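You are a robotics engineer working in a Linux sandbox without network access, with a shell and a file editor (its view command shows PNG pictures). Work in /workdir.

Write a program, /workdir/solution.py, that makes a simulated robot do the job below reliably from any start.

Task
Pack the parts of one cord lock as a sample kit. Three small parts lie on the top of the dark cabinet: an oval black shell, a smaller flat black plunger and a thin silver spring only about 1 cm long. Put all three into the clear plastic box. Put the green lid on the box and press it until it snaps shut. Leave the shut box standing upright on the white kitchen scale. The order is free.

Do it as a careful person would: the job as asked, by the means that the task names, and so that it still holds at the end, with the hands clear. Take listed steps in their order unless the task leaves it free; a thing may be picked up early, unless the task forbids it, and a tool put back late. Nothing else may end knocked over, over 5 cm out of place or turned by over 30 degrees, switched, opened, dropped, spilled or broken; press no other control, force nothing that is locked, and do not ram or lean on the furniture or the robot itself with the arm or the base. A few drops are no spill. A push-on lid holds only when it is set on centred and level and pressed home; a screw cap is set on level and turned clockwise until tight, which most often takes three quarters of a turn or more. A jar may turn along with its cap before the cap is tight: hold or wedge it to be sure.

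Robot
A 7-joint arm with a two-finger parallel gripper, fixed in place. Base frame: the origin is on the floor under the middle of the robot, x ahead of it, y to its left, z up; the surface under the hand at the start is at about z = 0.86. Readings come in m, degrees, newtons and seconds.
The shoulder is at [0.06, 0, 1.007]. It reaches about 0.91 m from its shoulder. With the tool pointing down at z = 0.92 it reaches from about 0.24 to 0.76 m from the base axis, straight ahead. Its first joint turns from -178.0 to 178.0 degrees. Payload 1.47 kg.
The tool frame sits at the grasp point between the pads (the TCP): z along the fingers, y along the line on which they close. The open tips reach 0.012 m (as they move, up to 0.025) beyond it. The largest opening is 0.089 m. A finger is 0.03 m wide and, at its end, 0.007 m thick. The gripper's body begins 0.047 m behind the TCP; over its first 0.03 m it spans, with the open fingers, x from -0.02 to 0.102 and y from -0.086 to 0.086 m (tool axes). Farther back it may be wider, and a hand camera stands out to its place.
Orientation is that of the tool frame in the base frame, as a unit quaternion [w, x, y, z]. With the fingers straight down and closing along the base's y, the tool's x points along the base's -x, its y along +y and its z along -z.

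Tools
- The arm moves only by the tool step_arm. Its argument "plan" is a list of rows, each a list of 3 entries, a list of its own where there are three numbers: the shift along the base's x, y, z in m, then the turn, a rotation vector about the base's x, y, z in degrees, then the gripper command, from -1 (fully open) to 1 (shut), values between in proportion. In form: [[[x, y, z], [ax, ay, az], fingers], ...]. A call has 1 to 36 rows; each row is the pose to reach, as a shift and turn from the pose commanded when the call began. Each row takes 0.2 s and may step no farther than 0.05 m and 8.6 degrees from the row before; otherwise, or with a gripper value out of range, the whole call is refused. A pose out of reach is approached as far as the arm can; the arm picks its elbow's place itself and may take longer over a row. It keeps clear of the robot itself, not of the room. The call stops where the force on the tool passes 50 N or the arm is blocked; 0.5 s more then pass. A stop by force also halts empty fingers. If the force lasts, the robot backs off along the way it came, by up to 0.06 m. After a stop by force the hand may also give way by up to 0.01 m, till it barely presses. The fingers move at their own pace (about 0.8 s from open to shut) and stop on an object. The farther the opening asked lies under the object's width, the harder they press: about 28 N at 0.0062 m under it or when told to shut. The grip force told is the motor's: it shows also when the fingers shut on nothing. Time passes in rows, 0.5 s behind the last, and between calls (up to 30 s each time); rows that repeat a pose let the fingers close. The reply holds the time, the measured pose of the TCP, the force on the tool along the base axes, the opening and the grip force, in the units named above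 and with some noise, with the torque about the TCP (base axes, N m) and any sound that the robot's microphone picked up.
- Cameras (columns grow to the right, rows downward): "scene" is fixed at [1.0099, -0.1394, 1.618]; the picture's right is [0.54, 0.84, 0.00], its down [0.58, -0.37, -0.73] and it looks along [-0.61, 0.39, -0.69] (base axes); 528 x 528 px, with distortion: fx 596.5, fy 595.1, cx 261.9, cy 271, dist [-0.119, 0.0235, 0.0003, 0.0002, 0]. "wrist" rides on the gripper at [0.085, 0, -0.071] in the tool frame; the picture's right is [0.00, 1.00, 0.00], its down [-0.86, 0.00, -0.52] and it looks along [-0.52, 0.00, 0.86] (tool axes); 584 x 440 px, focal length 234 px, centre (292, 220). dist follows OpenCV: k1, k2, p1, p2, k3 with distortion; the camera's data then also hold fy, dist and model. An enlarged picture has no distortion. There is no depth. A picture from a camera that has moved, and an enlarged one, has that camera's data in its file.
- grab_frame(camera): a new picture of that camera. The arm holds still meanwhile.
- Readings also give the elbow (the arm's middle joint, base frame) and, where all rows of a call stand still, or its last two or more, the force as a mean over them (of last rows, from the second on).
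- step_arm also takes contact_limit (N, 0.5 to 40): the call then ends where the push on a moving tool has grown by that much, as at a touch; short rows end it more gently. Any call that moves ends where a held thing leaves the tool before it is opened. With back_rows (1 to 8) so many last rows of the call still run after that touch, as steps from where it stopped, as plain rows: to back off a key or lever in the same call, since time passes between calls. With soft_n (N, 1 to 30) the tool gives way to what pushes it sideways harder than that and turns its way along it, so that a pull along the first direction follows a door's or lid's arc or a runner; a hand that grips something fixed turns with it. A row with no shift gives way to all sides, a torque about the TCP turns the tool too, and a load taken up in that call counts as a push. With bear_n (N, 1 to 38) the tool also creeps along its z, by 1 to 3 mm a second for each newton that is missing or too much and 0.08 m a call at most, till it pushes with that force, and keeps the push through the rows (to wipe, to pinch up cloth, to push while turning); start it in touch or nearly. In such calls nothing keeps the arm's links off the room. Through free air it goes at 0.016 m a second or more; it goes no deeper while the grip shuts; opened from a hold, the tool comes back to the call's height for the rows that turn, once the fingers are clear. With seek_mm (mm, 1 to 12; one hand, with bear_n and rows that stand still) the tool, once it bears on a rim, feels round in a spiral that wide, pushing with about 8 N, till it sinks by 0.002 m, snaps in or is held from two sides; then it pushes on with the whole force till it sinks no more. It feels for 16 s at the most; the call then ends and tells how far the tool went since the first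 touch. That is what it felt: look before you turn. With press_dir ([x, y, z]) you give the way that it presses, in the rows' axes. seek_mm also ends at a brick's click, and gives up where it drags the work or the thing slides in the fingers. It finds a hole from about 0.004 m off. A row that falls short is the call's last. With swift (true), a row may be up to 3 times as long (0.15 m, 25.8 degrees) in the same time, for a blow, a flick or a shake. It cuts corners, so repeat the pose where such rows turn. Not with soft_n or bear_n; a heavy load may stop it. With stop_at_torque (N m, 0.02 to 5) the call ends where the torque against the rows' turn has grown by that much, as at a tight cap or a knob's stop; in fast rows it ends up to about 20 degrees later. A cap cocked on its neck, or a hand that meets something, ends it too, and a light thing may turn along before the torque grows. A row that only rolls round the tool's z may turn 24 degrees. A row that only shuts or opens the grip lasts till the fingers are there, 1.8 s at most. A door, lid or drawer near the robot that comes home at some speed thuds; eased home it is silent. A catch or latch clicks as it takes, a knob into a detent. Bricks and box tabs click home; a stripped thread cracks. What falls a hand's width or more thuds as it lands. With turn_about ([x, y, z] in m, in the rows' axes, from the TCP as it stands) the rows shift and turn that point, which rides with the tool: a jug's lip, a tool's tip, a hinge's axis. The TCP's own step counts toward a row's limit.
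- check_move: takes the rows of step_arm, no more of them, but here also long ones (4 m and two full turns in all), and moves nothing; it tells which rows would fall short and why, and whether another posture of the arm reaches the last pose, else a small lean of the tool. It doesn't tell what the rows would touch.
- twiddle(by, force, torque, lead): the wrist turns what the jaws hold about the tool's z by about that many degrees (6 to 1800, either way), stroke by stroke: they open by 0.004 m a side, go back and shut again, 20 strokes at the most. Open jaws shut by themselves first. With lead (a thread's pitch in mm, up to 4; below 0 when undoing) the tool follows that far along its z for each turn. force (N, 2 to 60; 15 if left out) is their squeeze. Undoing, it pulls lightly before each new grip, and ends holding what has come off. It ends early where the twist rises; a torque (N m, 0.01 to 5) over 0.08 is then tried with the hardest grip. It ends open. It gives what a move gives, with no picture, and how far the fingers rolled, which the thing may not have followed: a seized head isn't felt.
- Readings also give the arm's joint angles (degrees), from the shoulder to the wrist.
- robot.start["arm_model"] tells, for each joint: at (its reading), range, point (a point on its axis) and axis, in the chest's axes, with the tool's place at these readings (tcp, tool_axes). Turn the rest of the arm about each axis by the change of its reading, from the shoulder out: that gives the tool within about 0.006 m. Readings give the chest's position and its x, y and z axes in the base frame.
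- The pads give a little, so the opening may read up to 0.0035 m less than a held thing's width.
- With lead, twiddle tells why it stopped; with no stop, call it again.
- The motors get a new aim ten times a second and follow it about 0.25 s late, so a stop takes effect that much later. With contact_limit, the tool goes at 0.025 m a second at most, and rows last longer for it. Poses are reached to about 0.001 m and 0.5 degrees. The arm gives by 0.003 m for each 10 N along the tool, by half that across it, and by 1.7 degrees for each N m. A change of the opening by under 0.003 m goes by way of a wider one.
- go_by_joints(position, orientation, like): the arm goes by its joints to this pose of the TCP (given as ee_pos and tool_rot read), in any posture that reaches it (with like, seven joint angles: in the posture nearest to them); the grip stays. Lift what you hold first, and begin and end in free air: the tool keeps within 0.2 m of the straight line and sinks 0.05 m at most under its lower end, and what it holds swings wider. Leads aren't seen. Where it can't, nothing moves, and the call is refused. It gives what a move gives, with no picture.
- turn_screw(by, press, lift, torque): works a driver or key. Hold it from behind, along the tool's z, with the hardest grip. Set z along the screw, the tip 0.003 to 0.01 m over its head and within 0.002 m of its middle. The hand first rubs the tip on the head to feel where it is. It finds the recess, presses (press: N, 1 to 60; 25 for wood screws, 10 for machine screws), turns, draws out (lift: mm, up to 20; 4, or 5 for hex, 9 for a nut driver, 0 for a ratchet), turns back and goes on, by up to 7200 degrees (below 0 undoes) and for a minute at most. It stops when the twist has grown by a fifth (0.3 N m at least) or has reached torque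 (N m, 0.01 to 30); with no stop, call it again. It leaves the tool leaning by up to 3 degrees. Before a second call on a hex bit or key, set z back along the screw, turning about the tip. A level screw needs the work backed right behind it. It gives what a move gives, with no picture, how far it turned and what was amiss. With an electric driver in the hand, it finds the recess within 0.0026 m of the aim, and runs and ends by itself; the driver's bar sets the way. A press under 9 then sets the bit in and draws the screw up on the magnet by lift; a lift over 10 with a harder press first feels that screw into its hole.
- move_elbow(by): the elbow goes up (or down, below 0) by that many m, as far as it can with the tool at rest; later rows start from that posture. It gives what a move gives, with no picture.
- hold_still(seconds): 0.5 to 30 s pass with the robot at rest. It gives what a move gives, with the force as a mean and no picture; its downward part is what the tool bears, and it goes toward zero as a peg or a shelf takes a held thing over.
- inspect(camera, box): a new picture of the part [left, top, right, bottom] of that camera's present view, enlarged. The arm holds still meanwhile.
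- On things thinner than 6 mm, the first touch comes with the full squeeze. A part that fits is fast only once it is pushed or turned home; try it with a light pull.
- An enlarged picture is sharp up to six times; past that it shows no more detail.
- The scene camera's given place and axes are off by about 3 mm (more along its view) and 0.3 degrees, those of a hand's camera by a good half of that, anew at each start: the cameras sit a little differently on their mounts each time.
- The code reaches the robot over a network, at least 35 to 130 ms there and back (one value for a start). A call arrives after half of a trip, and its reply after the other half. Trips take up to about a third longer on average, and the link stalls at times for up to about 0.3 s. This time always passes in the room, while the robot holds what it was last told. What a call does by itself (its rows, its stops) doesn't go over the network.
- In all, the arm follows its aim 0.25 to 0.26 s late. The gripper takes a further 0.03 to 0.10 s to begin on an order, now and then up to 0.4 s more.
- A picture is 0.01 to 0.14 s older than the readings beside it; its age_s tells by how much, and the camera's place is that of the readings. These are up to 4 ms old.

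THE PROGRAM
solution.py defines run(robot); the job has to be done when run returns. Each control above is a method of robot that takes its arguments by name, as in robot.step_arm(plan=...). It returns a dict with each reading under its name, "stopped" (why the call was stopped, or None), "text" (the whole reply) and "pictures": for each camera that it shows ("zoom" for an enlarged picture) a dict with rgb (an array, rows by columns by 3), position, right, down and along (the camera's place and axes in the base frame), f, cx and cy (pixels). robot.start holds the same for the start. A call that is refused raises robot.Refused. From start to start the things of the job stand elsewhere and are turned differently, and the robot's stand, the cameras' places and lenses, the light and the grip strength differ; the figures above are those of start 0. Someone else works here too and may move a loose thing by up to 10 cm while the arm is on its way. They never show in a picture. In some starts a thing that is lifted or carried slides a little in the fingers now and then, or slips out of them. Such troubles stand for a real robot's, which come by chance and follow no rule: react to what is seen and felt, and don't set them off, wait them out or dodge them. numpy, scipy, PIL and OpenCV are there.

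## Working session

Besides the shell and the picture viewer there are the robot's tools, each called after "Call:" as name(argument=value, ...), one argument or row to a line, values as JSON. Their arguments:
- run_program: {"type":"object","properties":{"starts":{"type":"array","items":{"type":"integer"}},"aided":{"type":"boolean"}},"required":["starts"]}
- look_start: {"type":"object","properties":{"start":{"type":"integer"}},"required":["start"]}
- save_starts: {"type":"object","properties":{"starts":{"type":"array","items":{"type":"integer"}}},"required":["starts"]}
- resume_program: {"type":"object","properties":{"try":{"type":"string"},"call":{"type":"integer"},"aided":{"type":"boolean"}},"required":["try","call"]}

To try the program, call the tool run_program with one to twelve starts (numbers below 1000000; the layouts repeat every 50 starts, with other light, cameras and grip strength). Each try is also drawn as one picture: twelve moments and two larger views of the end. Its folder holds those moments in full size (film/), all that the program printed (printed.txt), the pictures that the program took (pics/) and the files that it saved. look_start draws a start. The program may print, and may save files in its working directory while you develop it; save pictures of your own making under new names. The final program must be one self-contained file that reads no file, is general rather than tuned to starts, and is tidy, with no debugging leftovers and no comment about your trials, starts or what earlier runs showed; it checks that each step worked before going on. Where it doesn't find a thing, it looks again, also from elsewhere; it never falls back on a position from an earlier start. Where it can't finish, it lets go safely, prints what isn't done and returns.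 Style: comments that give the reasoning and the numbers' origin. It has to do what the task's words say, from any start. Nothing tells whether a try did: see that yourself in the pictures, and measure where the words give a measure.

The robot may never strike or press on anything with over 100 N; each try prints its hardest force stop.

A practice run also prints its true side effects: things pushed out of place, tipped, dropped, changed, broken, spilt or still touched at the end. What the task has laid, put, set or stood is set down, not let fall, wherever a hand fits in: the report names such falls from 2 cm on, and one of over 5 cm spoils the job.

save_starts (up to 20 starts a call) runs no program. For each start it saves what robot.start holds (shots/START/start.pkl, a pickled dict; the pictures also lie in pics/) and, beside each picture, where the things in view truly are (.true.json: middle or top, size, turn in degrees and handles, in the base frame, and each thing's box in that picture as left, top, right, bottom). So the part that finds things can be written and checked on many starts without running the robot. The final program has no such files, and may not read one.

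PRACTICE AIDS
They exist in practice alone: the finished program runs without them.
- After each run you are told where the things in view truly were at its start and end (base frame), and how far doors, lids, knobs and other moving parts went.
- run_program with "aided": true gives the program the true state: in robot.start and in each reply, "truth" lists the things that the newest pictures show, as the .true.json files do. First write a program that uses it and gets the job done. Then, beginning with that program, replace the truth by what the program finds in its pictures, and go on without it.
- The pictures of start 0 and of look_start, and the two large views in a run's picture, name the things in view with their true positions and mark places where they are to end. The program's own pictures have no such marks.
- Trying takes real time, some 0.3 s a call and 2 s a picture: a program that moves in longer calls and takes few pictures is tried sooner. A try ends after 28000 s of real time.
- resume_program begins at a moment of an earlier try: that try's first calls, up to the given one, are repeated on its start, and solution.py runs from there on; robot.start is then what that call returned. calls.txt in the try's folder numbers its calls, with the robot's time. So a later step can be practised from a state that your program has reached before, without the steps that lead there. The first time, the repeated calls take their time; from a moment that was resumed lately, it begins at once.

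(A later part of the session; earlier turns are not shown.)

Call:
run_program(
  starts=[229,230,231,232,233,234,236,237,238,239,225],
  aided=true,
)

```text
start 229: the program ran to its end; ended at 464 s after 211 calls; force stops 0; side effects: none; picture: runs/082_start229/film.png
truly, at the start (base frame, m): cord lock shell middle [0.431, 0.142, 0.863], turned -86.0 degrees; spare lidded box middle [0.641, 0.152, 0.89], turned -51.0 degrees; cord lock plunger middle [0.351, 0.262, 0.862], turned 100.0 degrees; kitchen scale pan top [0.479, 0.522, 0.878], turned -45.0 degrees; lid middle [0.48, 0.085, 0.878], turned 45.0 degrees
truly, at the end (base frame, m): spare lidded box middle [0.467, 0.51, 0.908], turned -45.0 degrees; lid middle [0.467, 0.51, 0.937], turned 135.0 degrees; kitchen scale tare button middle [0.444, 0.41, 0.879], slid to -0.0 (shut 0.0, open 0.002); kitchen scale middle [0.466, 0.51, 0.869], turned -45.0 degrees; left cabinet drawer middle [0.289, 0.393, 0.735], slid to 0.0 (shut 0.0, open 0.32)
truly, parts that move: kitchen scale tare button slides from 0 (shut) to 2 (open) mm: -0 at the start, -0 to -0 on the way, -0 at the end; left cabinet drawer slides from 0 (shut) to 320 (open) mm: 0 at the start, 0 to 0 on the way, 0 at the end; middle cabinet drawer slides from 0 (shut) to 320 (open) mm: 0 at the start, 0 to 0 on the way, 0 at the end; right cabinet drawer slides from 0 (shut) to 320 (open) mm: 0 at the start, 0 to 0 on the way, 0 at the end
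Done: the three parts are in the shut box, which stands on the scale.

start 230: the program ran to its end; ended at 332 s after 143 calls; force stops 0; side effects: none; picture: runs/082_start230/film.png
truly, at the start (base frame, m): cord lock shell middle [0.662, 0.361, 0.863], turned -155.0 degrees; spare lidded box middle [0.504, 0.56, 0.89], turned -42.0 degrees; cord lock plunger middle [0.285, 0.399, 0.862], turned -24.0 degrees; kitchen scale pan top [0.27, 0.589, 0.878], turned 0.0 degrees; kitchen scale tare button middle [0.325, 0.485, 0.879], slid to -0.0 (shut 0.0, open 0.002); kitchen scale middle [0.27, 0.571, 0.869], turned 0.0 degrees
truly, at the end (base frame, m): cord lock shell middle [0.294, 0.563, 0.885], turned -92.0 degrees; spare lidded box middle [0.269, 0.566, 0.908], turned 0.0 degrees; lid middle [0.269, 0.566, 0.937], turned 0.0 degrees; kitchen scale tare button middle [0.325, 0.485, 0.879], slid to -0.0 (shut 0.0, open 0.002); kitchen scale middle [0.27, 0.571, 0.869], turned 0.0 degrees; left cabinet drawer middle [0.326, 0.383, 0.735], slid to 0.0 (shut 0.0, open 0.32)
truly, parts that move: kitchen scale tare button slides from 0 (shut) to 2 (open) mm: -0 at the start, -0 to -0 on the way, -0 at the end; left cabinet drawer slides from 0 (shut) to 320 (open) mm: 0 at the start, 0 to 0 on the way, 0 at the end; middle cabinet drawer slides from 0 (shut) to 320 (open) mm: 0 at the start, 0 to 0 on the way, 0 at the end; right cabinet drawer slides from 0 (shut) to 320 (open) mm: 0 at the start, 0 to 0 on the way, 0 at the end
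Done: the three parts are in the shut box, which stands on the scale.

start 231: the program ran to its end; ended at 634 s after 372 calls; force stops 0; side effects: none; picture: runs/082_start231/film.png
truly, at the start (base frame, m): cord lock shell middle [0.308, 0.234, 0.863], turned 43.0 degrees; spare lidded box middle [0.658, 0.223, 0.89], turned 77.0 degrees; cord lock plunger middle [0.225, 0.489, 0.862], turned 82.0 degrees; kitchen scale pan top [0.469, 0.532, 0.878], turned -45.0 degrees; kitchen scale tare button middle [0.434, 0.42, 0.879], slid to -0.0 (shut 0.0, open 0.002); lid middle [0.47, 0.095, 0.878], turned 45.0 degrees
truly, at the end (base frame, m): cord lock shell middle [0.477, 0.502, 0.885], turned 44.0 degrees; spare lidded box middle [0.452, 0.518, 0.908], turned 135.0 degrees; cord lock plunger middle [0.439, 0.54, 0.884], turned 45.0 degrees; small spring middle [0.465, 0.53, 0.883], turned -52.0 degrees; kitchen scale pan top [0.469, 0.532, 0.878], turned -45.0 degrees; kitchen scale tare button middle [0.434, 0.42, 0.879], slid to -0.0 (shut 0.0, open 0.002); kitchen scale middle [0.456, 0.52, 0.869], turned -45.0 degrees; left cabinet drawer middle [0.289, 0.393, 0.735], slid to 0.0 (shut 0.0, open 0.32); lid middle [0.47, 0.095, 0.878], turned 45.0 degrees
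truly, parts that move: kitchen scale tare button slides from 0 (shut) to 2 (open) mm: -0 at the start, -0 to -0 on the way, -0 at the end; left cabinet drawer slides from 0 (shut) to 320 (open) mm: 0 at the start, 0 to 0 on the way, 0 at the end; middle cabinet drawer slides from 0 (shut) to 320 (open) mm: 0 at the start, 0 to 0 on the way, 0 at the end
Not done: the spring was not seen in the box; the shell was not seen in the box; the plunger was not seen in the box; the lid is not shut; the box is not on the scale.

start 232: the program ran to its end; ended at 894 s after 451 calls; force stops 0; side effects: none; picture: runs/082_start232/film.png
truly, at the start (base frame, m): cord lock shell middle [0.54, 0.159, 0.863], turned 18.0 degrees; spare lidded box middle [0.61, 0.454, 0.89], turned -160.0 degrees; cord lock plunger middle [0.596, 0.32, 0.862], turned -87.0 degrees; kitchen scale pan top [0.397, 0.508, 0.878], turned 0.0 degrees
truly, at the end (base frame, m): spare lidded box middle [0.402, 0.487, 0.908], turned 0.0 degrees; lid middle [0.402, 0.487, 0.937], turned 0.0 degrees; kitchen scale tare button middle [0.452, 0.404, 0.879], slid to -0.0 (shut 0.0, open 0.002); kitchen scale middle [0.397, 0.49, 0.869], turned 0.0 degrees
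truly, parts that move: kitchen scale tare button slides from 0 (shut) to 2 (open) mm: -0 at the start, -0 to -0 on the way, -0 at the end; middle cabinet drawer slides from 0 (shut) to 320 (open) mm: 0 at the start, 0 to 0 on the way, 0 at the end; left cabinet drawer slides from 0 (shut) to 320 (open) mm: 0 at the start, 0 to 0 on the way, 0 at the end; right cabinet drawer slides from 0 (shut) to 320 (open) mm: 0 at the start, 0 to 0 on the way, 0 at the end
Done: the three parts are in the shut box, which stands on the scale.

start 233: the program ran to its end; ended at 445 s after 206 calls; force stops 0; side effects: none; picture: runs/082_start233/film.png
truly, at the start (base frame, m): cord lock shell middle [0.487, 0.21, 0.863], turned 76.0 degrees; spare lidded box middle [0.482, 0.558, 0.89], turned 114.0 degrees; cord lock plunger middle [0.391, 0.316, 0.862], turned -107.0 degrees; kitchen scale pan top [0.29, 0.558, 0.878], turned 0.0 degrees
truly, at the end (base frame, m): spare lidded box middle [0.293, 0.537, 0.908], turned 1.0 degrees; lid middle [0.293, 0.537, 0.937], turned 1.0 degrees; kitchen scale tare button middle [0.345, 0.454, 0.879], slid to -0.0 (shut 0.0, open 0.002); kitchen scale middle [0.29, 0.54, 0.869], turned 0.0 degrees
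truly, parts that move: kitchen scale tare button slides from 0 (shut) to 2 (open) mm: -0 at the start, -0 to -0 on the way, -0 at the end; left cabinet drawer slides from 0 (shut) to 320 (open) mm: 0 at the start, 0 to 0 on the way, 0 at the end; middle cabinet drawer slides from 0 (shut) to 320 (open) mm: 0 at the start, 0 to 0 on the way, 0 at the end
Done: the three parts are in the shut box, which stands on the scale.

start 234: the program ran to its end; ended at 325 s after 142 calls; force stops 0; side effects: none; picture: runs/082_start234/film.png
truly, at the start (base frame, m): cord lock shell middle [0.523, 0.481, 0.863], turned 45.0 degrees; spare lidded box middle [0.601, 0.586, 0.89], turned 88.0 degrees; cord lock plunger middle [0.291, 0.326, 0.862], turned -41.0 degrees; kitchen scale pan top [0.397, 0.558, 0.878], turned 0.0 degrees; kitchen scale tare button middle [0.452, 0.454, 0.879], slid to -0.0 (shut 0.0, open 0.002); kitchen scale middle [0.397, 0.54, 0.869], turned 0.0 degrees
truly, at the end (base frame, m): spare lidded box middle [0.395, 0.537, 0.908], turned -180.0 degrees; lid middle [0.395, 0.537, 0.937], turned -180.0 degrees; kitchen scale tare button middle [0.452, 0.454, 0.879], slid to -0.0 (shut 0.0, open 0.002); kitchen scale middle [0.397, 0.54, 0.869], turned 0.0 degrees; left cabinet drawer middle [0.376, 0.333, 0.735], slid to 0.0 (shut 0.0, open 0.32)
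truly, parts that move: kitchen scale tare button slides from 0 (shut) to 2 (open) mm: -0 at the start, -0 to -0 on the way, -0 at the end; left cabinet drawer slides from 0 (shut) to 320 (open) mm: 0 at the start, 0 to 0 on the way, 0 at the end; middle cabinet drawer slides from 0 (shut) to 320 (open) mm: 0 at the start, 0 to 0 on the way, 0 at the end; right cabinet drawer slides from 0 (shut) to 320 (open) mm: 0 at the start, 0 to 0 on the way, 0 at the end
Done: the three parts are in the shut box, which stands on the scale.

start 236: the program ran to its end; ended at 272 s after 122 calls; force stops 0; side effects: none; picture: runs/082_start236/film.png
truly, at the start (base frame, m): cord lock shell middle [0.374, 0.191, 0.863], turned 70.0 degrees; spare lidded box middle [0.626, 0.273, 0.89], turned 104.0 degrees; cord lock plunger middle [0.367, 0.166, 0.862], turned 118.0 degrees; kitchen scale pan top [0.448, 0.508, 0.878], turned 0.0 degrees; kitchen scale tare button middle [0.503, 0.404, 0.879], slid to -0.0 (shut 0.0, open 0.002)
truly, at the end (base frame, m): cord lock shell middle [0.425, 0.474, 0.885], turned -90.0 degrees; spare lidded box middle [0.451, 0.481, 0.908], turned 0.0 degrees; lid middle [0.451, 0.481, 0.939], turned 0.0 degrees; kitchen scale middle [0.448, 0.49, 0.869], turned 0.0 degrees; kitchen scale tare button middle [0.503, 0.404, 0.879], slid to -0.0 (shut 0.0, open 0.002); left cabinet drawer middle [0.426, 0.283, 0.735], slid to 0.0 (shut 0.0, open 0.32)
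truly, parts that move: kitchen scale tare button slides from 0 (shut) to 2 (open) mm: -0 at the start, -0 to -0 on the way, -0 at the end; left cabinet drawer slides from 0 (shut) to 320 (open) mm: 0 at the start, 0 to 0 on the way, 0 at the end; middle cabinet drawer slides from 0 (shut) to 320 (open) mm: 0 at the start, 0 to 0 on the way, 0 at the end; right cabinet drawer slides from 0 (shut) to 320 (open) mm: 0 at the start, 0 to 0 on the way, 0 at the end
Done: the three parts are in the shut box, which stands on the scale.

start 237: the program ran to its end; ended at 539 s after 262 calls; force stops 0; side effects: none; picture: runs/082_start237/film.png
truly, at the start (base frame, m): cord lock shell middle [0.569, -0.183, 0.863], turned 83.0 degrees; spare lidded box middle [0.828, 0.032, 0.89], turned -175.0 degrees; kitchen scale pan top [0.71, 0.187, 0.878], turned -45.0 degrees; lid middle [0.711, -0.25, 0.878], turned 45.0 degrees
truly, at the end (base frame, m): spare lidded box middle [0.693, 0.17, 0.908], turned 135.0 degrees; lid middle [0.693, 0.169, 0.939], turned -45.0 degrees; kitchen scale tare button middle [0.675, 0.074, 0.879], slid to -0.0 (shut 0.0, open 0.002); kitchen scale middle [0.697, 0.174, 0.869], turned -45.0 degrees
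truly, parts that move: kitchen scale tare button slides from 0 (shut) to 2 (open) mm: -0 at the start, -0 to -0 on the way, -0 at the end; left cabinet drawer slides from 0 (shut) to 320 (open) mm: 0 at the start, 0 to 0 on the way, 0 at the end; middle cabinet drawer slides from 0 (shut) to 320 (open) mm: 0 at the start, 0 to 0 on the way, 0 at the end
Done: the three parts are in the shut box, which stands on the scale.

start 238: the program ran to its end; ended at 428 s after 268 calls; force stops 0; side effects: box tipped; picture: runs/082_start238/film.png
truly, at the start (base frame, m): cord lock shell middle [0.416, 0.341, 0.863], turned -28.0 degrees; spare lidded box middle [0.547, 0.536, 0.89], turned -173.0 degrees; cord lock plunger middle [0.32, 0.291, 0.862], turned -160.0 degrees; kitchen scale pan top [0.351, 0.558, 0.878], turned 0.0 degrees; kitchen scale tare button middle [0.406, 0.454, 0.879], slid to -0.0 (shut 0.0, open 0.002); kitchen scale middle [0.351, 0.54, 0.869], turned 0.0 degrees
truly, at the end (base frame, m): cord lock shell middle [0.416, 0.341, 0.863], turned -28.0 degrees; spare lidded box middle [0.572, 0.606, 0.901], turned 172.0 degrees; cord lock plunger middle [0.32, 0.291, 0.862], turned -160.0 degrees; small spring middle [0.29, 0.369, 0.861], turned 154.0 degrees; kitchen scale pan top [0.351, 0.558, 0.878], turned 0.0 degrees; kitchen scale tare button middle [0.406, 0.454, 0.879], slid to -0.0 (shut 0.0, open 0.002); kitchen scale middle [0.351, 0.54, 0.869], turned 0.0 degrees; left cabinet drawer middle [0.376, 0.333, 0.735], slid to 0.0 (shut 0.0, open 0.32)
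truly, parts that move: kitchen scale tare button slides from 0 (shut) to 2 (open) mm: -0 at the start, -0 to -0 on the way, -0 at the end; left cabinet drawer slides from 0 (shut) to 320 (open) mm: 0 at the start, 0 to 0 on the way, 0 at the end; middle cabinet drawer slides from 0 (shut) to 320 (open) mm: 0 at the start, 0 to 0 on the way, 0 at the end
Not done: the spring was not seen in the box; the shell was not seen in the box; the plunger was not seen in the box; the lid is not shut; the box is not on the scale.

start 239: the program ran to its end; ended at 389 s after 166 calls; force stops 0; side effects: none; picture: runs/082_start239/film.png
truly, at the start (base frame, m): cord lock shell middle [0.37, 0.198, 0.863], turned -44.0 degrees; spare lidded box middle [0.701, -0.138, 0.89], turned 112.0 degrees; cord lock plunger middle [0.336, 0.076, 0.862], turned 160.0 degrees; kitchen scale pan top [0.658, 0.22, 0.878], turned -90.0 degrees; lid middle [0.35, -0.09, 0.878], turned 0.0 degrees; middle cabinet drawer middle [0.432, -0.07, 0.735], slid to 0.0 (shut 0.0, open 0.32); kitchen scale tare button middle [0.554, 0.165, 0.879], slid to -0.0 (shut 0.0, open 0.002); mug middle [0.468, -0.46, 0.907], turned 0.0 degrees; flask cup middle [0.68, -0.43, 1.092], turned 0.0 degrees
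truly, at the end (base frame, m): cord lock shell middle [0.638, 0.243, 0.885], turned 179.0 degrees; spare lidded box middle [0.64, 0.22, 0.908], turned -91.0 degrees; kitchen scale pan top [0.658, 0.22, 0.878], turned -90.0 degrees; lid middle [0.64, 0.22, 0.939], turned 89.0 degrees; kitchen scale tare button middle [0.554, 0.165, 0.879], slid to -0.0 (shut 0.0, open 0.002); kitchen scale middle [0.64, 0.22, 0.869], turned -90.0 degrees; left cabinet drawer middle [0.432, 0.224, 0.735], slid to 0.0 (shut 0.0, open 0.32)
truly, parts that move: middle cabinet drawer slides from 0 (shut) to 320 (open) mm: 0 at the start, 0 to 0 on the way, 0 at the end; kitchen scale tare button slides from 0 (shut) to 2 (open) mm: -0 at the start, -0 to -0 on the way, -0 at the end; left cabinet drawer slides from 0 (shut) to 320 (open) mm: 0 at the start, 0 to 0 on the way, 0 at the end; right cabinet drawer slides from 0 (shut) to 320 (open) mm: 0 at the start, 0 to 0 on the way, 0 at the end
Done: the three parts are in the shut box, which stands on the scale.

start 225: the program ran to its end; ended at 408 s after 167 calls; force stops 0; side effects: none; picture: runs/082_start225/film.png
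truly, at the start (base frame, m): cord lock shell middle [0.594, 0.579, 0.863], turned -112.0 degrees; spare lidded box middle [0.483, 0.65, 0.89], turned 97.0 degrees; cord lock plunger middle [0.306, 0.359, 0.862], turned -70.0 degrees; kitchen scale pan top [0.32, 0.646, 0.878], turned 0.0 degrees; kitchen scale tare button middle [0.375, 0.542, 0.879], slid to -0.0 (shut 0.0, open 0.002); kitchen scale middle [0.32, 0.628, 0.869], turned 0.0 degrees; left cabinet drawer middle [0.376, 0.382, 0.735], slid to 0.0 (shut 0.0, open 0.32); lid middle [0.63, 0.338, 0.878], turned 90.0 degrees
truly, at the end (base frame, m): cord lock shell middle [0.296, 0.606, 0.885], turned -78.0 degrees; spare lidded box middle [0.319, 0.629, 0.908], turned 0.0 degrees; lid middle [0.319, 0.629, 0.937], turned -180.0 degrees; kitchen scale tare button middle [0.375, 0.542, 0.879], slid to -0.0 (shut 0.0, open 0.002); kitchen scale middle [0.32, 0.628, 0.869], turned 0.0 degrees
truly, parts that move: kitchen scale tare button slides from 0 (shut) to 2 (open) mm: -0 at the start, -0 to -0 on the way, -0 at the end; left cabinet drawer slides from 0 (shut) to 320 (open) mm: 0 at the start, 0 to 0 on the way, 0 at the end; middle cabinet drawer slides from 0 (shut) to 320 (open) mm: 0 at the start, 0 to 0 on the way, 0 at the end
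Done: the three parts are in the shut box, which stands on the scale.
```

```bash
cd /workdir; for d in runs/082_*; do echo $d $(grep -h "LANDED kind\|END" $d/log.txt | cut -c1-80); done; cat dev/ev.sh; cat dev/tail.py | head -95
```

```text
runs/082_start225 [ 0 0.0] LANDED kind green [167 407.9] END iii real 605
runs/082_start229 [ 0 0.0] LANDED kind dark [211 464.1] END iii real 647
runs/082_start230 [ 0 0.0] LANDED kind blur [143 332.1] END iii real 484
runs/082_start231 [ 0 0.0] LANDED kind bright [372 634.4] END iii real 837
runs/082_start232 [ 0 0.0] LANDED kind grain [451 893.4] END iii real 1094
runs/082_start233 [ 0 0.0] LANDED kind green [206 444.8] END iii real 607
runs/082_start234 [ 0 0.0] LANDED kind warm [142 324.5] END iii real 509
runs/082_start236 [ 0 0.0] LANDED kind dark [122 272.1] END iii real 452
runs/082_start237 [ 0 0.0] LANDED kind blur [262 539.2] END iii real 718
runs/082_start238 [ 0 0.0] LANDED kind bright [268 428.2] END XXX real 600
runs/082_start239 [ 0 0.0] LANDED kind grain [166 388.8] END iii real 587
# usage: ev.sh RUNPREFIX [n]: one line per event
for d in /workdir/runs/$1_start*; do echo "== $(basename $d) $(tail -2 $d/log.txt | tr '\n' ' ' | sed 's/\[[^]]*\]//g; s/PRINT//; s/: the three parts.*scale.//' | cut -c1-70)"; grep "MISHAP\|UNWIND\|MENDING\|LANDED\|Error\|LAY_LID\|SLIDE_OUT\|MOVE_BOX\|PUT_LID\|TURN_OVER" $d/log.txt | grep -v "hold the load\|row 0:" | sed 's/the arm stopped in//; s/MISHAP/!/; s/LANDED \([a-z]*\) \[[^]]*\] yaw [^ ]*/v\1/; s/from pan //; s/the inner finger did not come down on the lid/inner/; s/the fingers do not hold the/nohold/; s/LAY_LID_ASIDE/ASIDE/; s/TURN_OVER.*/TURN/; s/the held thing left the tool/slip/; s/  */ /g; s/^\[ *\([0-9]*\)[^]]*\]/\1/' | awk '{k=$0; sub(/^[0-9]*/,"",k); if(k!=p && k!=pp) printf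 "%s; ", $0; else n++; pp=p; p=k} END{if(n) printf "(+%d repeats)", n; print ""}' | cut -c1-${2:-700}; done


# ================= dev logging (not part of the final program)
import functools, traceback, time
_T = {}; _LOG = open('log.txt', 'w'); _N = {'box': 'spare lidded box', 'lid': 'lid', 'scale': 'kitchen scale', 'shell': 'cord lock shell', 'plunger': 'cord lock plunger', 'spring': 'small spring'}
_S = {'t': 0, 'n': 0}
def _log(*a):
    print(f"[{_S['n']:3d} {_S['t']:5.1f}]", *a, file=_LOG, flush=True)
def _v(p): return '(' + ','.join(f'{x:.4f}' for x in p) + ')'
def _p(p): return f'{_v(p.p)} h{p.heading:.1f} p{p.pitch:.1f} r{p.roll:.1f}'
def _err(name, f):
    t = _T.get(_N[name])
    if f is None or not t or 'centre' not in t: return ''
    d = (f.centre - t['centre']) * 1000
    return f" err along {d @ f.along:.1f} across {d @ f.across:.1f} yaw {wrap(f.heading - t['yaw'], 90):.1f} tilt {t.get('tilt')} z {t['foot_top_z']}"
def _f(f): return 'None' if f is None else f'{_v(f.centre)} h{f.heading:.1f} {f.length*1000:.1f}x{f.width*1000:.1f}'
def _wrap(owner, name, after=None, before=None):
    g = globals() if owner is None else None
    fn = g[name] if g else getattr(owner, name)
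    def w(*a, **k):
        if before: before(*a, **k)
        r = fn(*a, **k)
        if after: after(r, *a, **k)
        return r
    if g: g[name] = w
    else: setattr(owner, name, w)
class _Robot:
    def __init__(s, r): s.r = r; s.start = r.start; s.Refused = r.Refused; s.note(r.start, None)
    def __getattr__(s, n):
        def f(**k):
            o = getattr(s.r, n)(**k); _S['n'] += 1; s.note(o, k.get('plan') and k['plan'][-1][2]); return o
        return f
    def note(s, reply, g):
        _S['t'] = reply.get('time', _S['t'])
        if g is not None: _S['g'] = g
        for t in reply.get('truth') or []:
            o = _T.get(t['name']); _T[t['name']] = t
            if o and 'centre' in t and t['name'] != _N.get(_S.get('held')) and np.linalg.norm(np.array(o['centre']) - t['centre']) > 0.012:
                _log('  TRUTH moved', t['name'], o['centre'], '->', t['centre'], t.get('yaw'), t.get('tilt'))
        x = reply.get('stopped')
        if x and 'as much as was asked' not in x: _log('  STOP', x[:300])
        if reply.get('heard'): _log('  HEARD', reply['heard'])
_wrap(Arm, 'feel', lambda r, a, goal, **k: _log(f'  feel {r*1000:.1f} xy err {flat_distance(goal.p, a.measured.p)*1000:.1f} at', _p(a.measured), 'w', a.width))
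_wrap(Arm, 'mend_elbow', lambda r, a: _log('  mended', a.joints.round()), lambda a: _log('MENDING', a.joints.round()))
_wrap(Room, 'unwind', lambda r, s: _log('  unwound', s.arm.joints.round()), lambda s: _log('UNWIND', s.arm.joints.round()))
_wrap(Arm, 'read', lambda r, a, reply: (reply['joint angles'][3] < 32 or abs(reply['joint angles'][2]) > 90) and _log('  JOINTS', reply['joint angles']))
_wrap(Arm, 'grip', lambda r, a, o: _log(f'  grip {o:.4f} -> {a.width}'))
_wrap(Job, 'packing_place', lambda r, j, b, p: _log('  place', 'stay' if r is b else _f(r), r and round(j.room.elbow_room(r), 3)))
_wrap(Room, 'approach', lambda r, a, goal, *w, **k: np.linalg.norm(goal.p - a.arm.measured.p) > 0.009 and _log('  travel off', _p(goal), _p(a.arm.measured)))
_wrap(Outline, 'match', lambda r, o, *a, **k: _log(f'  match {o.name} {r[0]:.2f}', _f(r[1])))
_wrap(Outline, 'refine', lambda r, o, *a: _log(f'  refine {o.name} {r[0]:.2f}', _f(r[1]), _err(o.name, r[1])))
_wrap(None, 'find_cabinet', lambda r, v: _log('cabinet', _f(r)))
_wrap(Room, 'parts_on_cabinet', lambda r, *a, **k: _log('  parts', *[f'[{p.kind} {_f(p)}{_err(p.kind, p)[:36]}]' for p in r]))
_wrap(Job, 'contents', lambda r, *a: _log('contents', r))
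_wrap(Job, 'straddle', before=lambda j, p, pose, o: _log('  part_grip', _p(pose), f'open {o:.3f} skew {wrap(pose.heading - p.heading, 180):.0f}'))
for _n in ('move_box', 'pack', 'slide_out', 'fetch_lid', 'lay_lid_aside', 'put_lid', 'push_lid', 'press_lid', 'move_lid', 'let_go'):
    _wrap(Job, _n, before=lambda *a, _n=_n, **k: _log(_n.upper(), getattr(a[-1], 'kind', '')))
def _rel():
    L, B = _T.get('lid'), _T.get('spare lidded box')
    if L and B and 'centre' in L:
        d = (np.array(L['centre']) - B['centre']) * 1000
        _log(f"  lid-box u {d @ unit(L['yaw']):.1f} v {d @ unit(L['yaw'] + 90):.1f} z {d[2]:.0f} tilt {L['tilt']} yaw {wrap(L['yaw'] - B['yaw'], 180)}")
_wrap(Job, 'push_lid', lambda *a: _rel(), lambda *a: _rel())
_wrap(Mishap, '__init__', before=lambda s, m: _log('MISHAP', m))
_wrap(Room, 'take', lambda r, s, n, *a: _S.update(held=n))
_wrap(Room, 'leave', lambda r, s: _S.update(held=None))
def print(*a, **k):
    import builtins
    if 'file' in k: builtins.print(*a, **k)
    else:
        _log('PRINT', *a) if not a[0].startswith('Going') else None
        if not a[0].startswith('Going'): builtins.print(*a)
def _clut(r, s):
    x, y = s.cabinet.local(s.clutter); lab = np.round(x / 0.05) * 100 + np.round(y / 0.05)
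    _log('clutter', round(s.cabinet.length, 2), len(x), sorted({(round(a / 0.05) * 5, round(b / 0.05) * 5) for a, b in zip(x, y)}))
_wrap(Room, 'survey', _clut)
_wrap(Room, 'check_unmoved', before=lambda s, o, v: _log('  CHECK', o.name))
_run = run
def run(robot):
    t0 = time.time()
    try: _run(_Robot(robot))
    except Exception:
        _log(traceback.format_exc()); raise
    B = _T.get(_N['box']); ins = ''
    for k in PARTS:
        t = _T.get(_N[k])
        if t and B:
            d = np.array(t['centre']) - B['centre']
            ins += 'i' if abs(d @ unit(B['yaw'])) < 0.075 and abs(d @ unit(B['yaw'] + 90)) < 0.04 and t['centre'][2] > 0.8795 else 'X'
        else: ins += '?'
    _log('END', ins, 'real', round(time.time() - t0))
```

```bash
cd /workdir/dev; cat p0_head.py p1_geom.py p2_vision.py
```

```text
import collections
import contextlib
import itertools

import cv2
import numpy as np
from scipy import fft, ndimage, optimize, spatial
from scipy.spatial.transform import Rotation

# ------------------------------------------------------------------ robot and things
UP = np.array([0.0, 0.0, 1.0])
SHOULDER = np.array([0.06, 0.0, 1.007])
TABLE_Z = 0.86          # the task's figure for the cabinet top; every descent ends by touch
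FULL_OPEN = 0.0885      # opening at gripper command -1
TIP = 0.025             # reach of the tips beyond the TCP at openings under 0.035
CAMERA = np.array([0.085, 0.0, -0.071])     # wrist camera in the tool frame
CAMERA_LEAN = 31.2      # it looks this many degrees towards the fingers


class Mishap(Exception):
    """A step did not work; the job goes on from a fresh look."""


# ------------------------------------------------------------------ geometry
def wrap(angle, period=360.0):
    return (angle + period / 2) % period - period / 2


def unit(heading):
    return np.array([np.cos(np.radians(heading)), np.sin(np.radians(heading)), 0.0])


def heading_of(vector):
    return float(np.degrees(np.arctan2(vector[1], vector[0])))


def azimuth(point):
    return heading_of(point - SHOULDER)


def at_height(point, z):
    return np.array([point[0], point[1], z])


def flat_distance(a, b):
    return float(np.hypot(a[0] - b[0], a[1] - b[1]))


class Pose:
    """A tool pose. With the fingers down, heading is the way to the camera (the tool's x);
    pitch then swings the fingers towards the camera's side, roll towards the tool's y."""

    def __init__(self, p, heading, pitch=0.0, roll=0.0):
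        self.p, self.heading, self.pitch, self.roll = np.array(p, float), heading, pitch, roll
        down = np.column_stack([unit(heading), unit(heading - 90), -UP])
        self.R = down @ Rotation.from_euler("YX", [pitch, -roll], degrees=True).as_matrix()

    @staticmethod
    def from_reading(reply):
        w, x, y, z = reply["tool_rot"]
        matrix = np.diag([1, -1, -1]) @ Rotation.from_quat([x, y, z, w]).as_matrix()
        yaw, pitch, roll = Rotation.from_matrix(matrix).as_euler("ZYX", degrees=True)
        return Pose(reply["ee_pos"], -yaw, pitch, -roll)

    def at(self, p):
        return Pose(p, self.heading, self.pitch, self.roll)

    def shifted(self, shift):
        return self.at(self.p + shift)

    def blend(self, other, f):
        return Pose(self.p + f * (other.p - self.p), self.heading + f * (other.heading - self.heading),
                    self.pitch + f * (other.pitch - self.pitch), self.roll + f * (other.roll - self.roll))

    def turn_to(self, other):
        return Rotation.from_matrix(other.R @ self.R.T).as_rotvec(degrees=True)

    def world(self, points):
        return self.p + np.asarray(points) @ self.R.T

    def local(self, points):
        return (np.asarray(points) - self.p) @ self.R


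def white_balance(rgb, low, high):
    """Gains that undo a camera's colour cast. The pixels between these percentiles of brightness show something
    without colour; it is given the warm tint of the room's light, for which all colour limits below hold.
    Light thrown back from the wood or the floor tints it by up to 6 %, so that much is left alone."""
    light = rgb.sum(axis=-1)
    grey = rgb[(light >= np.percentile(light, low)) & (light <= np.percentile(light, high))].mean(axis=0)
    gains = (1.13, 1.0, 0.92) * (grey[1] / grey)
    return gains / np.clip(gains, 0.94, 1.06)


class View:
    """One picture with its camera."""

    def __init__(self, picture, gains=1.0):
        self.rgb = np.ascontiguousarray(np.multiply(picture["rgb"], gains), "f4")
        self.height, self.width = self.rgb.shape[:2]
        self.position = np.array(picture["position"], float)
        self.axes = np.array([picture["right"], picture["down"], picture["along"]], float)
        self.f, self.fy = picture["f"], picture.get("fy", picture["f"])
        self.cx, self.cy = picture["cx"], picture["cy"]
        self.dist = picture.get("dist")

    def project(self, points):
        """Pixel of each point; far outside the picture for points behind the camera."""
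        q = (np.asarray(points) - self.position) @ self.axes.T
        depth = np.maximum(q[..., 2], 1e-3)
        x, y = q[..., 0] / depth, q[..., 1] / depth
        if self.dist is not None:
            k1, k2, p1, p2, k3 = self.dist
            r2 = np.minimum(x * x + y * y, 1.0)     # the polynomial folds back outside the field of view
            k = 1 + r2 * (k1 + r2 * (k2 + r2 * k3))
            x, y = (x * k + 2 * p1 * x * y + p2 * (r2 + 2 * x * x),
                    y * k + 2 * p2 * x * y + p1 * (r2 + 2 * y * y))
        return self.f * x + self.cx, self.fy * y + self.cy

    def sample(self, points, step=0.0):
        """Colours at the points, smoothed for a grid of that step, and which points are in the picture."""
        u, v = self.project(points)
        pixels = step * self.f / np.linalg.norm(points.reshape(-1, 3).mean(axis=0) - self.position)
        rgb = cv2.GaussianBlur(self.rgb, (0, 0), 0.4 * pixels) if pixels > 1.2 else self.rgb
        flat = [np.clip(c, -9, 9999).reshape(len(c), -1).astype("f4") for c in (u, v)]
        colours = cv2.remap(rgb, *flat, cv2.INTER_LINEAR, borderMode=cv2.BORDER_REPLICATE)
        return colours.reshape(points.shape), (u > 0) & (u < self.width - 1) & (v > 0) & (v < self.height - 1)


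class Plan:
    """A square of a level plane, redrawn from a picture as if seen from straight above.
    Columns run along the base's x, rows along its y."""

    def __init__(self, view, centre, half, step):
        self.view, self.centre, self.step = view, np.array(centre, float), step
        self.middle = int(half / step)
        rows, columns = np.mgrid[:2 * self.middle + 1, :2 * self.middle + 1]
        self.points = self.place(columns, rows)
        self.rgb, self.seen = view.sample(self.points, step)

    def place(self, column, row):
        offset = np.stack([column - self.middle, row - self.middle, np.zeros_like(row)], axis=-1)
        return self.centre + offset * self.step


class Frame:
    """The top of a thing; its own x runs along its length. It lies level unless `up` tells otherwise."""

    def __init__(self, centre, heading, length=0.0, width=0.0, up=UP):
        self.centre, self.heading, self.length, self.width = np.array(centre, float), heading, length, width
        along = unit(heading) - UP * (unit(heading) @ up) / up[2]
        self.up, self.along = up, along / np.linalg.norm(along)
        self.across = np.cross(up, self.along)
        self.tilt = float(np.degrees(np.arccos(min(up[2], 1.0))))
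        self.highest = self.centre[2] + (abs(self.along[2]) * length + abs(self.across[2]) * width) / 2

    def world(self, x, y=0.0):
        return self.centre + np.multiply.outer(x, self.along) + np.multiply.outer(y, self.across)

    def local(self, points):
        """Along and across, as seen from above."""
        offset = np.asarray(points) - self.centre
        return offset @ unit(self.heading), offset @ unit(self.heading + 90)

    def moved(self, centre, heading, up=UP):
        return Frame(centre, heading, self.length, self.width, up)

    def raised(self, height):
        return self.moved(self.centre + UP * height, self.heading)

    def grid(self, step):
        """Points all over it, at most a step apart."""
        x, y = np.meshgrid(*(np.linspace(-size / 2, size / 2, int(size / step) + 2) for size in (self.length, self.width)))
        return self.world(x.ravel(), y.ravel())

    def beyond(self, points):
        """How far the points lie outside it, as seen from above."""
        x, y = self.local(points)
        return np.maximum(abs(x) - self.length / 2, abs(y) - self.width / 2)

    def covers(self, points, margin=0.0):
        return self.beyond(points) < margin


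# ------------------------------------------------------------------ seeing the large things
def tones(rgb):
    """Log colours: their differences do not depend on exposure or colour cast. The offset tames dark grain."""
    return np.log(rgb + 12.0)


def greenness(rgb):
    tone = tones(rgb)
    return tone[..., 1] - np.maximum(tone[..., 0], tone[..., 2])


def is_wood(rgb, view):
    """Dark and reddish. The pink floor is as red but far lighter, walls are grey, beige in shade is yellower.
    Wood with some sheen is half as light as the walls and the floor, which make up the picture's light parts."""
    red, green, blue = np.moveaxis(rgb, -1, 0)
    steps_down = -np.diff(tones(rgb))       # red to green, green to blue
    limit = max(250, 0.53 * np.percentile(view.rgb.sum(axis=-1), 85))
    return ((red > 1.22 * green) & (red > 1.3 * blue) & (red > 22) & (red + green + blue < limit)
            & (steps_down[..., 0] > 1.1 * steps_down[..., 1]))


def best_fit(plan, layers, headings, allowed=True):
    """Slide and turn a shape over a plan. Each layer is a field with the shape's points and their weights,
    as complex numbers; the weights turn `order` times as fast as the shape. Returns score, place and heading."""
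    cells = len(plan.seen)
    size = [fft.next_fast_len(cells + int(abs(layers[0][1]).max() / plan.step) + 1)] * 2      # nothing wraps round
    spectra = [fft.fft2(layer[0].astype("c8"), size) for layer in layers]
    best = 0.0, plan.centre, 0.0
    for heading in headings:
        turn, product = np.exp(1j * np.radians(heading)), 0.0
        for spectrum, (_, points, weights, order) in zip(spectra, layers):
            places, kernel = np.round(points * turn / plan.step), np.zeros(size, "c8")
            np.add.at(kernel, (places.imag.astype(int), places.real.astype(int)), weights * turn ** order)
            product += spectrum * fft.fft2(kernel).conj()
        score = allowed * fft.ifft2(product).real[:cells, :cells]
        if score.max() > best[0]:
            best = float(score.max()), plan.points.reshape(-1, 3)[score.argmax()], heading
    return best


class Outline:
    """The top edge of a thing: a rounded rectangle, as points with outward normals (complex numbers)."""

    def __init__(self, name, length, width, corner, share, green=False):
        self.name, self.length, self.width, self.green = name, length, width, green
        self.share = share      # this much of it must fit in a close picture
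        a, b = length / 2 - corner, width / 2 - corner
        hubs = [complex(a, b), complex(-a, b), complex(-a, -b), complex(a, -b)]
        points, normals, weights = [], [], []
        for k, hub in enumerate(hubs):
            arc = np.exp(0.5j * np.pi * (k + np.linspace(0, 1, 8)))
            side = np.linspace(hub, hubs[(k + 1) % 4], int(abs(hub - hubs[(k + 1) % 4]) / 0.004))[1:-1]
            points += [*(hub + corner * arc), *(side + corner * arc[-1])]
            normals += [*arc, *np.full(len(side), arc[-1])]
            # Each corner and each side counts an eighth, or any two long lines would pass for the thing.
            weights += [*np.full(8, 1 / 64), *np.full(len(side), 1 / 8 / len(side))]
        self.points, self.normals, self.weights = np.array(points), np.array(normals), np.array(weights)

    def match(self, view, around, half, allowed=None):
        """Best place in a square of the plane through `around`, and the share of the outline that has
        an edge along it there. Edges count by direction alone, since the clear box is lighter than
        the wood but darker than the scale."""
        plan = Plan(view, around, half + self.length / 2, 0.0025)
        tone = cv2.GaussianBlur(tones(plan.rgb), (0, 0), 1.0)
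        slope = np.gradient(tone, axis=1) + 1j * np.gradient(tone, axis=0)
        power = (abs(slope) ** 2).sum(-1)
        field = (slope ** 2).sum(-1) / (power + 0.012 ** 2)     # squaring drops the sign; under 0.012 a cell is grain
        if self is BOX:     # clear plastic never makes as hard an edge as the white scale does
            field /= 1 + (ndimage.maximum_filter(power, 5) / 0.8 ** 2) ** 2
        green = greenness(plan.rgb)
        field *= ndimage.binary_erosion(plan.seen & (self.green | (green < 0.2)), iterations=3)
        wanted = plan.seen if allowed is None else plan.seen & allowed(plan.points)
        if self is not SCALE:       # the lid may lie on the scale
            wanted = wanted & ((cv2.blur(green, (20, 20)) > 0.1) == self.green)
        score, centre, heading = best_fit(plan, [(field, self.points, self.normals ** 2 * self.weights, 2)],
                                          range(0, 180, 3), wanted)
        return score, Frame(centre, heading, self.length, self.width)

    def refine(self, view, frame, tilting=False):
        """Fit the outline to the outermost sharp edge near it. Its apparent size gives its height, and
        its apparent shape its tilt. Returns the share of it that fits within 1 mm, and the better frame."""
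        share = 0.0
        for window in (0.02, 0.015, 0.01) * tilting + (0.006, 0.004, 0.002):
            offsets = np.arange(window, -window, -0.0002)
            strip = self.points[:, None, None] + self.normals[:, None, None] * (
                offsets[:, None] + 1j * np.linspace(-0.0015, 0.0015, 5))
            rgb, seen = view.sample(frame.world(strip.real, strip.imag))
            rgb = rgb.mean(axis=2)
            profile = np.clip(greenness(rgb), 0, 0.25)[..., None] if self.green else tones(rgb)
            slope = np.linalg.norm(ndimage.gaussian_filter1d(profile, 2.5, axis=1, order=1), axis=-1) / 0.2
            peaks = (slope == ndimage.maximum_filter1d(slope, 15, axis=1)) & (slope > 0.04)    # per mm
            peaks[:, [0, -1]] = False
            found = peaks.any(axis=1) & seen.all(axis=(1, 2)) & (self.green | (greenness(rgb).min(axis=1) < 0.2))
            if found.mean() < 0.25:
                return 0.0, frame
            edge = offsets[peaks.argmax(axis=1)][found]
            # How far each point seems to move outwards for a small shift and turn of the thing.
            points = frame.world(self.points.real, self.points.imag)[found]
            normals = frame.world(self.normals.real, self.normals.imag)[found] - frame.centre
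            rays = points - view.position
            pull = normals - np.outer((normals * rays).sum(axis=1) / (rays @ frame.up), frame.up)
            model = np.hstack([pull, np.cross(points - frame.centre, pull) * (tilting, tilting, 1)])
            fit = optimize.least_squares(lambda q: model @ q - edge, np.zeros(6), lambda q: model, x_scale="jac",
                                         loss="cauchy", f_scale=max(window / 12, 0.0005))
            share = self.weights[found] @ (abs(fit.fun) < 0.001)
            turn = Rotation.from_rotvec(fit.x[3:] * (tilting, tilting, 1))
            if turn.apply(frame.up)[2] < 0.5 or np.linalg.norm(fit.x[:3]) > 0.1:
                return 0.0, frame
            frame = frame.moved(frame.centre + fit.x[:3], heading_of(turn.apply(frame.along)), turn.apply(frame.up))
        return share, frame


BOX = Outline("box", 0.162, 0.090, 0.025, 0.75)
LID = Outline("lid", 0.170, 0.098, 0.029, 0.6, green=True)
SCALE = Outline("scale", 0.220, 0.170, 0.018, 0.5)       # the box hides part of its edge


def way_to_wood(views):
    """The direction from the shoulder to the largest patch of wood within reach at the cabinet's height."""
    plans = [Plan(view, at_height(SHOULDER, TABLE_Z), 0.85, 0.005) for view in views]
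    labels, count = ndimage.label(ndimage.binary_opening(
        np.any([is_wood(plan.rgb, plan.view) & plan.seen for plan in plans], axis=0), iterations=4))
    if not count:
        return 0.0
    return azimuth(plans[0].points[labels == np.bincount(labels[labels > 0]).argmax()].mean(axis=0))


def find_cabinet(views, length=0.92, width=0.52):
    """The cabinet's top, with `across` pointing at the wall behind it, or None: the rectangle that holds most
    wood, and along which that most often meets something lighter in a sharp edge. Glare has no such edge."""
    wood, edges = False, 0.0
    for view in views:
        plan = Plan(view, at_height(SHOULDER, TABLE_Z), 1.27, 0.005)
        shown = ndimage.binary_opening(is_wood(plan.rgb, view) & plan.seen, iterations=2)
        light = cv2.GaussianBlur(tones(plan.rgb).mean(axis=-1), (0, 0), 1.0)
        slope = np.gradient(light, axis=1) + 1j * np.gradient(light, axis=0)
        slope *= ndimage.binary_dilation(shown, iterations=5) & ndimage.binary_erosion(plan.seen, iterations=3)
        wood, edges = wood | shown, edges + slope * abs(slope) / (abs(slope) ** 2 + 0.12 ** 2) / len(views)
    sides = [(normal, normal * (out / 2 + 1j * along))
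             for normal, out, size in ((1, length, width), (-1, length, width), (1j, width, length), (-1j, width, length))
             for along in np.arange(-size / 2, size / 2, plan.step)]
    normals, border = np.array(sides).T
    inside = Frame(np.zeros(3), 0.0, length - 0.02, width - 0.02).grid(0.02) @ (1, 1j, 0)
    # A metre of edge counts 1, and a top full of wood 4.
    layers = [(edges, border, normals * plan.step, 1), (wood, inside, 4 / len(inside), 0)]
    rough = best_fit(plan, layers, range(0, 180, 2))[2]
    score, centre, heading = best_fit(plan, layers, rough + np.arange(-2, 2.1, 0.25))
    if score < 2.0:
        return None
    return Frame(centre, heading + 180 * (unit(heading + 90) @ (centre - SHOULDER) < 0), length, width)


def find_clutter(cabinet, overviews, scene):
    """Points of the cabinet's top where something stands: no picture shows wood there.
    Glare, and the stretched image of a tall thing, lie elsewhere in each."""
    points = cabinet.world(*np.meshgrid(*(np.arange(0.015 - size / 2, size / 2 - 0.012, 0.005)
                                          for size in (cabinet.length, cabinet.width))))
    wood, shown = np.zeros((2, *points.shape[:2]), bool)
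    for view in [*overviews, scene]:
        rgb, seen = view.sample(points, 0.005)
        wood |= seen & is_wood(rgb, view)
        if view is not scene:
            shown |= seen & (view.project(points)[1] < 255)       # the open fingers begin at this row
    return points[ndimage.binary_opening(shown & ~wood, np.ones((6, 6)))]       # 30 mm: larger than the parts
```

```bash
cd /workdir; head -70 runs/082_start238/log.txt | cut -c1-190
```

```text
[  0   0.0] LANDED kind bright
[  3   6.5] cabinet (0.6700,0.4350,0.8600) h0.0 920.0x520.0
[  3   6.5]   match scale 0.98 (0.3525,0.5425,0.8780) h90.0 220.0x170.0
[  3   6.5]   match lid 0.92 (0.6625,0.2525,0.8840) h87.0 170.0x98.0
[  3   6.5]   match lid 0.76 (0.6375,0.2625,0.9265) h90.0 170.0x98.0
[  3   6.5]   match lid 0.66 (0.6175,0.2750,0.9445) h90.0 170.0x98.0
[  3   6.5]   match box 0.87 (0.5475,0.5350,0.9200) h9.0 162.0x90.0
[  3   6.5]   match box 0.45 (0.3550,0.4500,0.9380) h177.0 162.0x90.0
[  7  14.1] cabinet (0.6700,0.4300,0.8600) h-0.5 920.0x520.0
[  7  14.1] clutter 0.92 746 [(25, 0), (25, 5), (25, 10), (30, 0), (30, 5), (30, 10), (35, -10), (35, -5), (35, 0), (35, 5), (35, 10), (40, -10), (40, -5), (45, -10), (45, -5)]
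[  9  17.6]   match scale 0.99 (0.3500,0.5400,0.8780) h90.0 220.0x170.0
[  9  17.6]   refine scale 0.73 (0.3530,0.5368,0.8890) h90.0 220.0x170.0  err along -3.2 across -2.0 yaw 0.0 tilt 0 z [0.86, 0.878]
[ 11  20.4]   match box 0.91 (0.5475,0.5375,0.9200) h6.0 162.0x90.0
[ 11  20.4]   refine box 1.00 (0.5465,0.5373,0.9191) h6.9 162.0x90.0  err along -0.3 across 1.3 yaw -0.1 tilt 0 z [0.86, 0.921]
[ 11  20.4]   match box 0.31 (0.4975,0.5725,0.9380) h108.0 162.0x90.0
[ 13  24.5]   parts [plunger (0.3195,0.2922,0.8630) h-159.4 17.5x12.9 err along 0.0 across -1.3 yaw 0.6 t] [spring (0.2899,0.3694,0.8630) h64.6 13.9x4.3 err along 0.4 across 0.3 yaw 0.6 ti]
[ 15  28.0]   parts [spring (0.2898,0.3699,0.8630) h64.2 13.0x3.9 err along 0.7 across 0.6 yaw 0.2 ti]
[ 17  31.2]   parts [plunger (0.3195,0.2924,0.8630) h-158.2 17.6x13.1 err along -0.1 across -1.5 yaw 1.8 ] [spring (0.2897,0.3696,0.8630) h62.9 14.4x4.5 err along 0.4 across 0.5 yaw -1.1 t]
[ 19  34.6]   parts [shell (0.4163,0.3431,0.8630) h152.2 23.8x15.7 err along 0.7 across -2.0 yaw 0.2 t]
[ 21  38.2]   parts [shell (0.4159,0.3423,0.8630) h153.0 22.9x15.7 err along 0.7 across -1.1 yaw 1.0 t]
[ 23  40.6]   parts [plunger (0.3196,0.2924,0.8630) h-159.3 17.4x12.5 err along -0.2 across -1.4 yaw 0.7 ]
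[ 23  40.6]   place (0.6084,0.4924,0.9200) h119.5 162.0x90.0 0.089
[ 23  40.6] MOVE_BOX 
[ 25  49.6]   CHECK box
[ 25  49.6]   refine box 0.84 (0.5480,0.5372,0.9204) h7.0 162.0x90.0  err along 1.1 across 1.0 yaw -0.0 tilt 0 z [0.86, 0.921]
[ 27  54.2]   grip 0.0000 -> 0.0072
[ 30  59.9]   STOP stopped in row 9: the held thing left the tool; the commanded pose is now the measured one
[ 30  59.9] MISHAP the arm stopped in row 9: the held thing left the tool
[ 30  59.9] LET_GO 
[ 30  59.9] MISHAP the fingers do not hold the load
[ 30  59.9] MISHAP the fingers do not hold the load
[ 31  61.4]   grip 0.0100 -> 0.0104
[ 34  67.5]   match box 0.54 (0.5715,0.6175,0.9200) h0.0 162.0x90.0
[ 34  67.5]   refine box 0.53 (0.5796,0.6145,0.9257) h-0.2 162.0x90.0  err along 7.6 across 8.5 yaw 7.8 tilt 81 z [0.851, 0.95]
[ 34  67.5]   refine box 0.38 (0.5895,0.6047,0.9599) h-0.4 162.0x90.0  err along 17.5 across -1.2 yaw 7.6 tilt 81 z [0.851, 0.95]
[ 34  67.5]   refine box 0.46 (0.5639,0.6129,0.9408) h-7.8 162.0x90.0  err along -9.0 across 5.8 yaw 0.2 tilt 81 z [0.851, 0.95]
[ 34  67.5]   refine box 0.40 (0.5880,0.6075,0.9547) h-0.7 162.0x90.0  err along 15.9 across 1.7 yaw 7.3 tilt 81 z [0.851, 0.95]
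[ 34  67.5]   refine box 0.43 (0.5647,0.6136,0.9370) h-7.5 162.0x90.0  err along -8.2 across 6.6 yaw 0.5 tilt 81 z [0.851, 0.95]
[ 34  67.5]   refine box 0.31 (0.6003,0.6049,0.9591) h-1.0 162.0x90.0  err along 28.3 across -0.6 yaw 7.0 tilt 81 z [0.851, 0.95]
[ 34  67.5]   refine box 0.50 (0.5570,0.6096,0.9510) h-0.2 162.0x90.0  err along -15.1 across 3.6 yaw 7.8 tilt 81 z [0.851, 0.95]
[ 34  67.5]   match box 0.24 (0.4340,0.5500,0.9380) h90.0 162.0x90.0
[ 36  69.9]   match box 0.47 (0.5715,0.6250,0.9200) h0.0 162.0x90.0
[ 36  69.9]   refine box 0.39 (0.5806,0.6230,0.9474) h-0.1 162.0x90.0  err along 8.5 across 17.0 yaw 7.9 tilt 81 z [0.851, 0.95]
[ 36  69.9]   refine box 0.45 (0.5849,0.6216,0.9519) h-0.1 162.0x90.0  err along 12.9 across 15.6 yaw 7.9 tilt 81 z [0.851, 0.95]
[ 36  69.9]   refine box 0.45 (0.5593,0.6218,0.9512) h-0.0 162.0x90.0  err along -12.7 across 15.8 yaw 8.0 tilt 81 z [0.851, 0.95]
[ 36  69.9]   refine box 0.44 (0.5847,0.6218,0.9513) h-0.1 162.0x90.0  err along 12.7 across 15.8 yaw 7.9 tilt 81 z [0.851, 0.95]
[ 36  69.9]   refine box 0.49 (0.5559,0.6210,0.9540) h0.0 162.0x90.0  err along -16.1 across 15.0 yaw 8.0 tilt 81 z [0.851, 0.95]
[ 36  69.9]   refine box 0.47 (0.5914,0.6230,0.9427) h-0.0 162.0x90.0  err along 19.4 across 17.0 yaw 8.0 tilt 81 z [0.851, 0.95]
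[ 36  69.9]   refine box 0.35 (0.5552,0.6256,0.9388) h0.0 162.0x90.0  err along -16.7 across 19.6 yaw 8.0 tilt 81 z [0.851, 0.95]
[ 36  69.9]   match box 0.31 (0.4915,0.6000,0.9380) h174.0 162.0x90.0
[ 38  72.8]   match box 0.36 (0.4755,0.5041,0.9200) h84.0 162.0x90.0
[ 38  72.8]   match box 0.50 (0.3505,0.5941,0.9380) h0.0 162.0x90.0
[ 38  72.8]   refine box 0.59 (0.3500,0.5933,0.9378) h-0.5 162.0x90.0  err along -221.9 across -14.6 yaw 7.5 tilt 81 z [0.851, 0.95]
[ 38  72.8]   refine box 0.58 (0.3499,0.5931,0.9381) h-0.4 162.0x90.0  err along -222.0 across -14.4 yaw 7.6 tilt 81 z [0.851, 0.95]
[ 38  72.8]   refine box 0.61 (0.3501,0.5934,0.9376) h-0.5 162.0x90.0  err along -221.8 across -14.5 yaw 7.5 tilt 81 z [0.851, 0.95]
[ 38  72.8]   refine box 0.42 (0.3575,0.5963,0.9295) h-0.4 162.0x90.0  err along -214.5 across -11.3 yaw 7.6 tilt 81 z [0.851, 0.95]
[ 38  72.8]   refine box 0.38 (0.3418,0.5901,0.9467) h-0.4 162.0x90.0  err along -230.1 across -17.6 yaw 7.6 tilt 81 z [0.851, 0.95]
[ 38  72.8]   refine box 0.37 (0.3632,0.5926,0.9393) h-0.4 162.0x90.0  err along -208.7 across -14.8 yaw 7.6 tilt 81 z [0.851, 0.95]
[ 38  72.8]   refine box 0.44 (0.3389,0.5857,0.9581) h-0.3 162.0x90.0  err along -233.0 across -21.6 yaw 7.7 tilt 81 z [0.851, 0.95]
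[ 40  75.0]   match box 0.43 (0.4720,0.5666,0.9200) h81.0 162.0x90.0
[ 40  75.0]   refine box 0.35 (0.4662,0.5622,0.9284) h90.1 162.0x90.0  err along -43.7 across 105.8 yaw 8.1 tilt 81 z [0.851, 0.95]
[ 40  75.0]   refine box 0.29 (0.4674,0.5682,0.9239) h90.0 162.0x90.0  err along -37.8 across 104.6 yaw 8.0 tilt 81 z [0.851, 0.95]
[ 40  75.0]   refine box 0.32 (0.4635,0.5604,0.9386) h90.1 162.0x90.0  err along -45.5 across 108.6 yaw 8.1 tilt 81 z [0.851, 0.95]
[ 40  75.0]   refine box 0.30 (0.4628,0.5890,0.9411) h89.9 162.0x90.0  err along -17.1 across 109.2 yaw 7.9 tilt 81 z [0.851, 0.95]
[ 40  75.0]   refine box 0.34 (0.4632,0.5575,0.9396) h90.0 162.0x90.0  err along -48.5 across 108.8 yaw 8.0 tilt 81 z [0.851, 0.95]
[ 40  75.0]   refine box 0.34 (0.4659,0.5914,0.9331) h88.4 162.0x90.0  err along -17.7 across 105.6 yaw 6.4 tilt 81 z [0.851, 0.95]
[ 40  75.0]   refine box 0.40 (0.4665,0.5488,0.9274) h90.1 162.0x90.0  err along -57.1 across 105.6 yaw 8.1 tilt 81 z [0.851, 0.95]
[ 40  75.0]   match box 0.51 (0.3495,0.6041,0.9380) h0.0 162.0x90.0
[ 40  75.0]   refine box 0.67 (0.3484,0.6054,0.9397) h-0.3 162.0x90.0  err along -223.6 across -1.7 yaw 7.7 tilt 81 z [0.851, 0.95]
[ 40  75.0]   refine box 0.33 (0.3556,0.6049,0.9428) h-0.5 162.0x90.0  err along -216.4 across -3.0 yaw 7.5 tilt 81 z [0.851, 0.95]
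```

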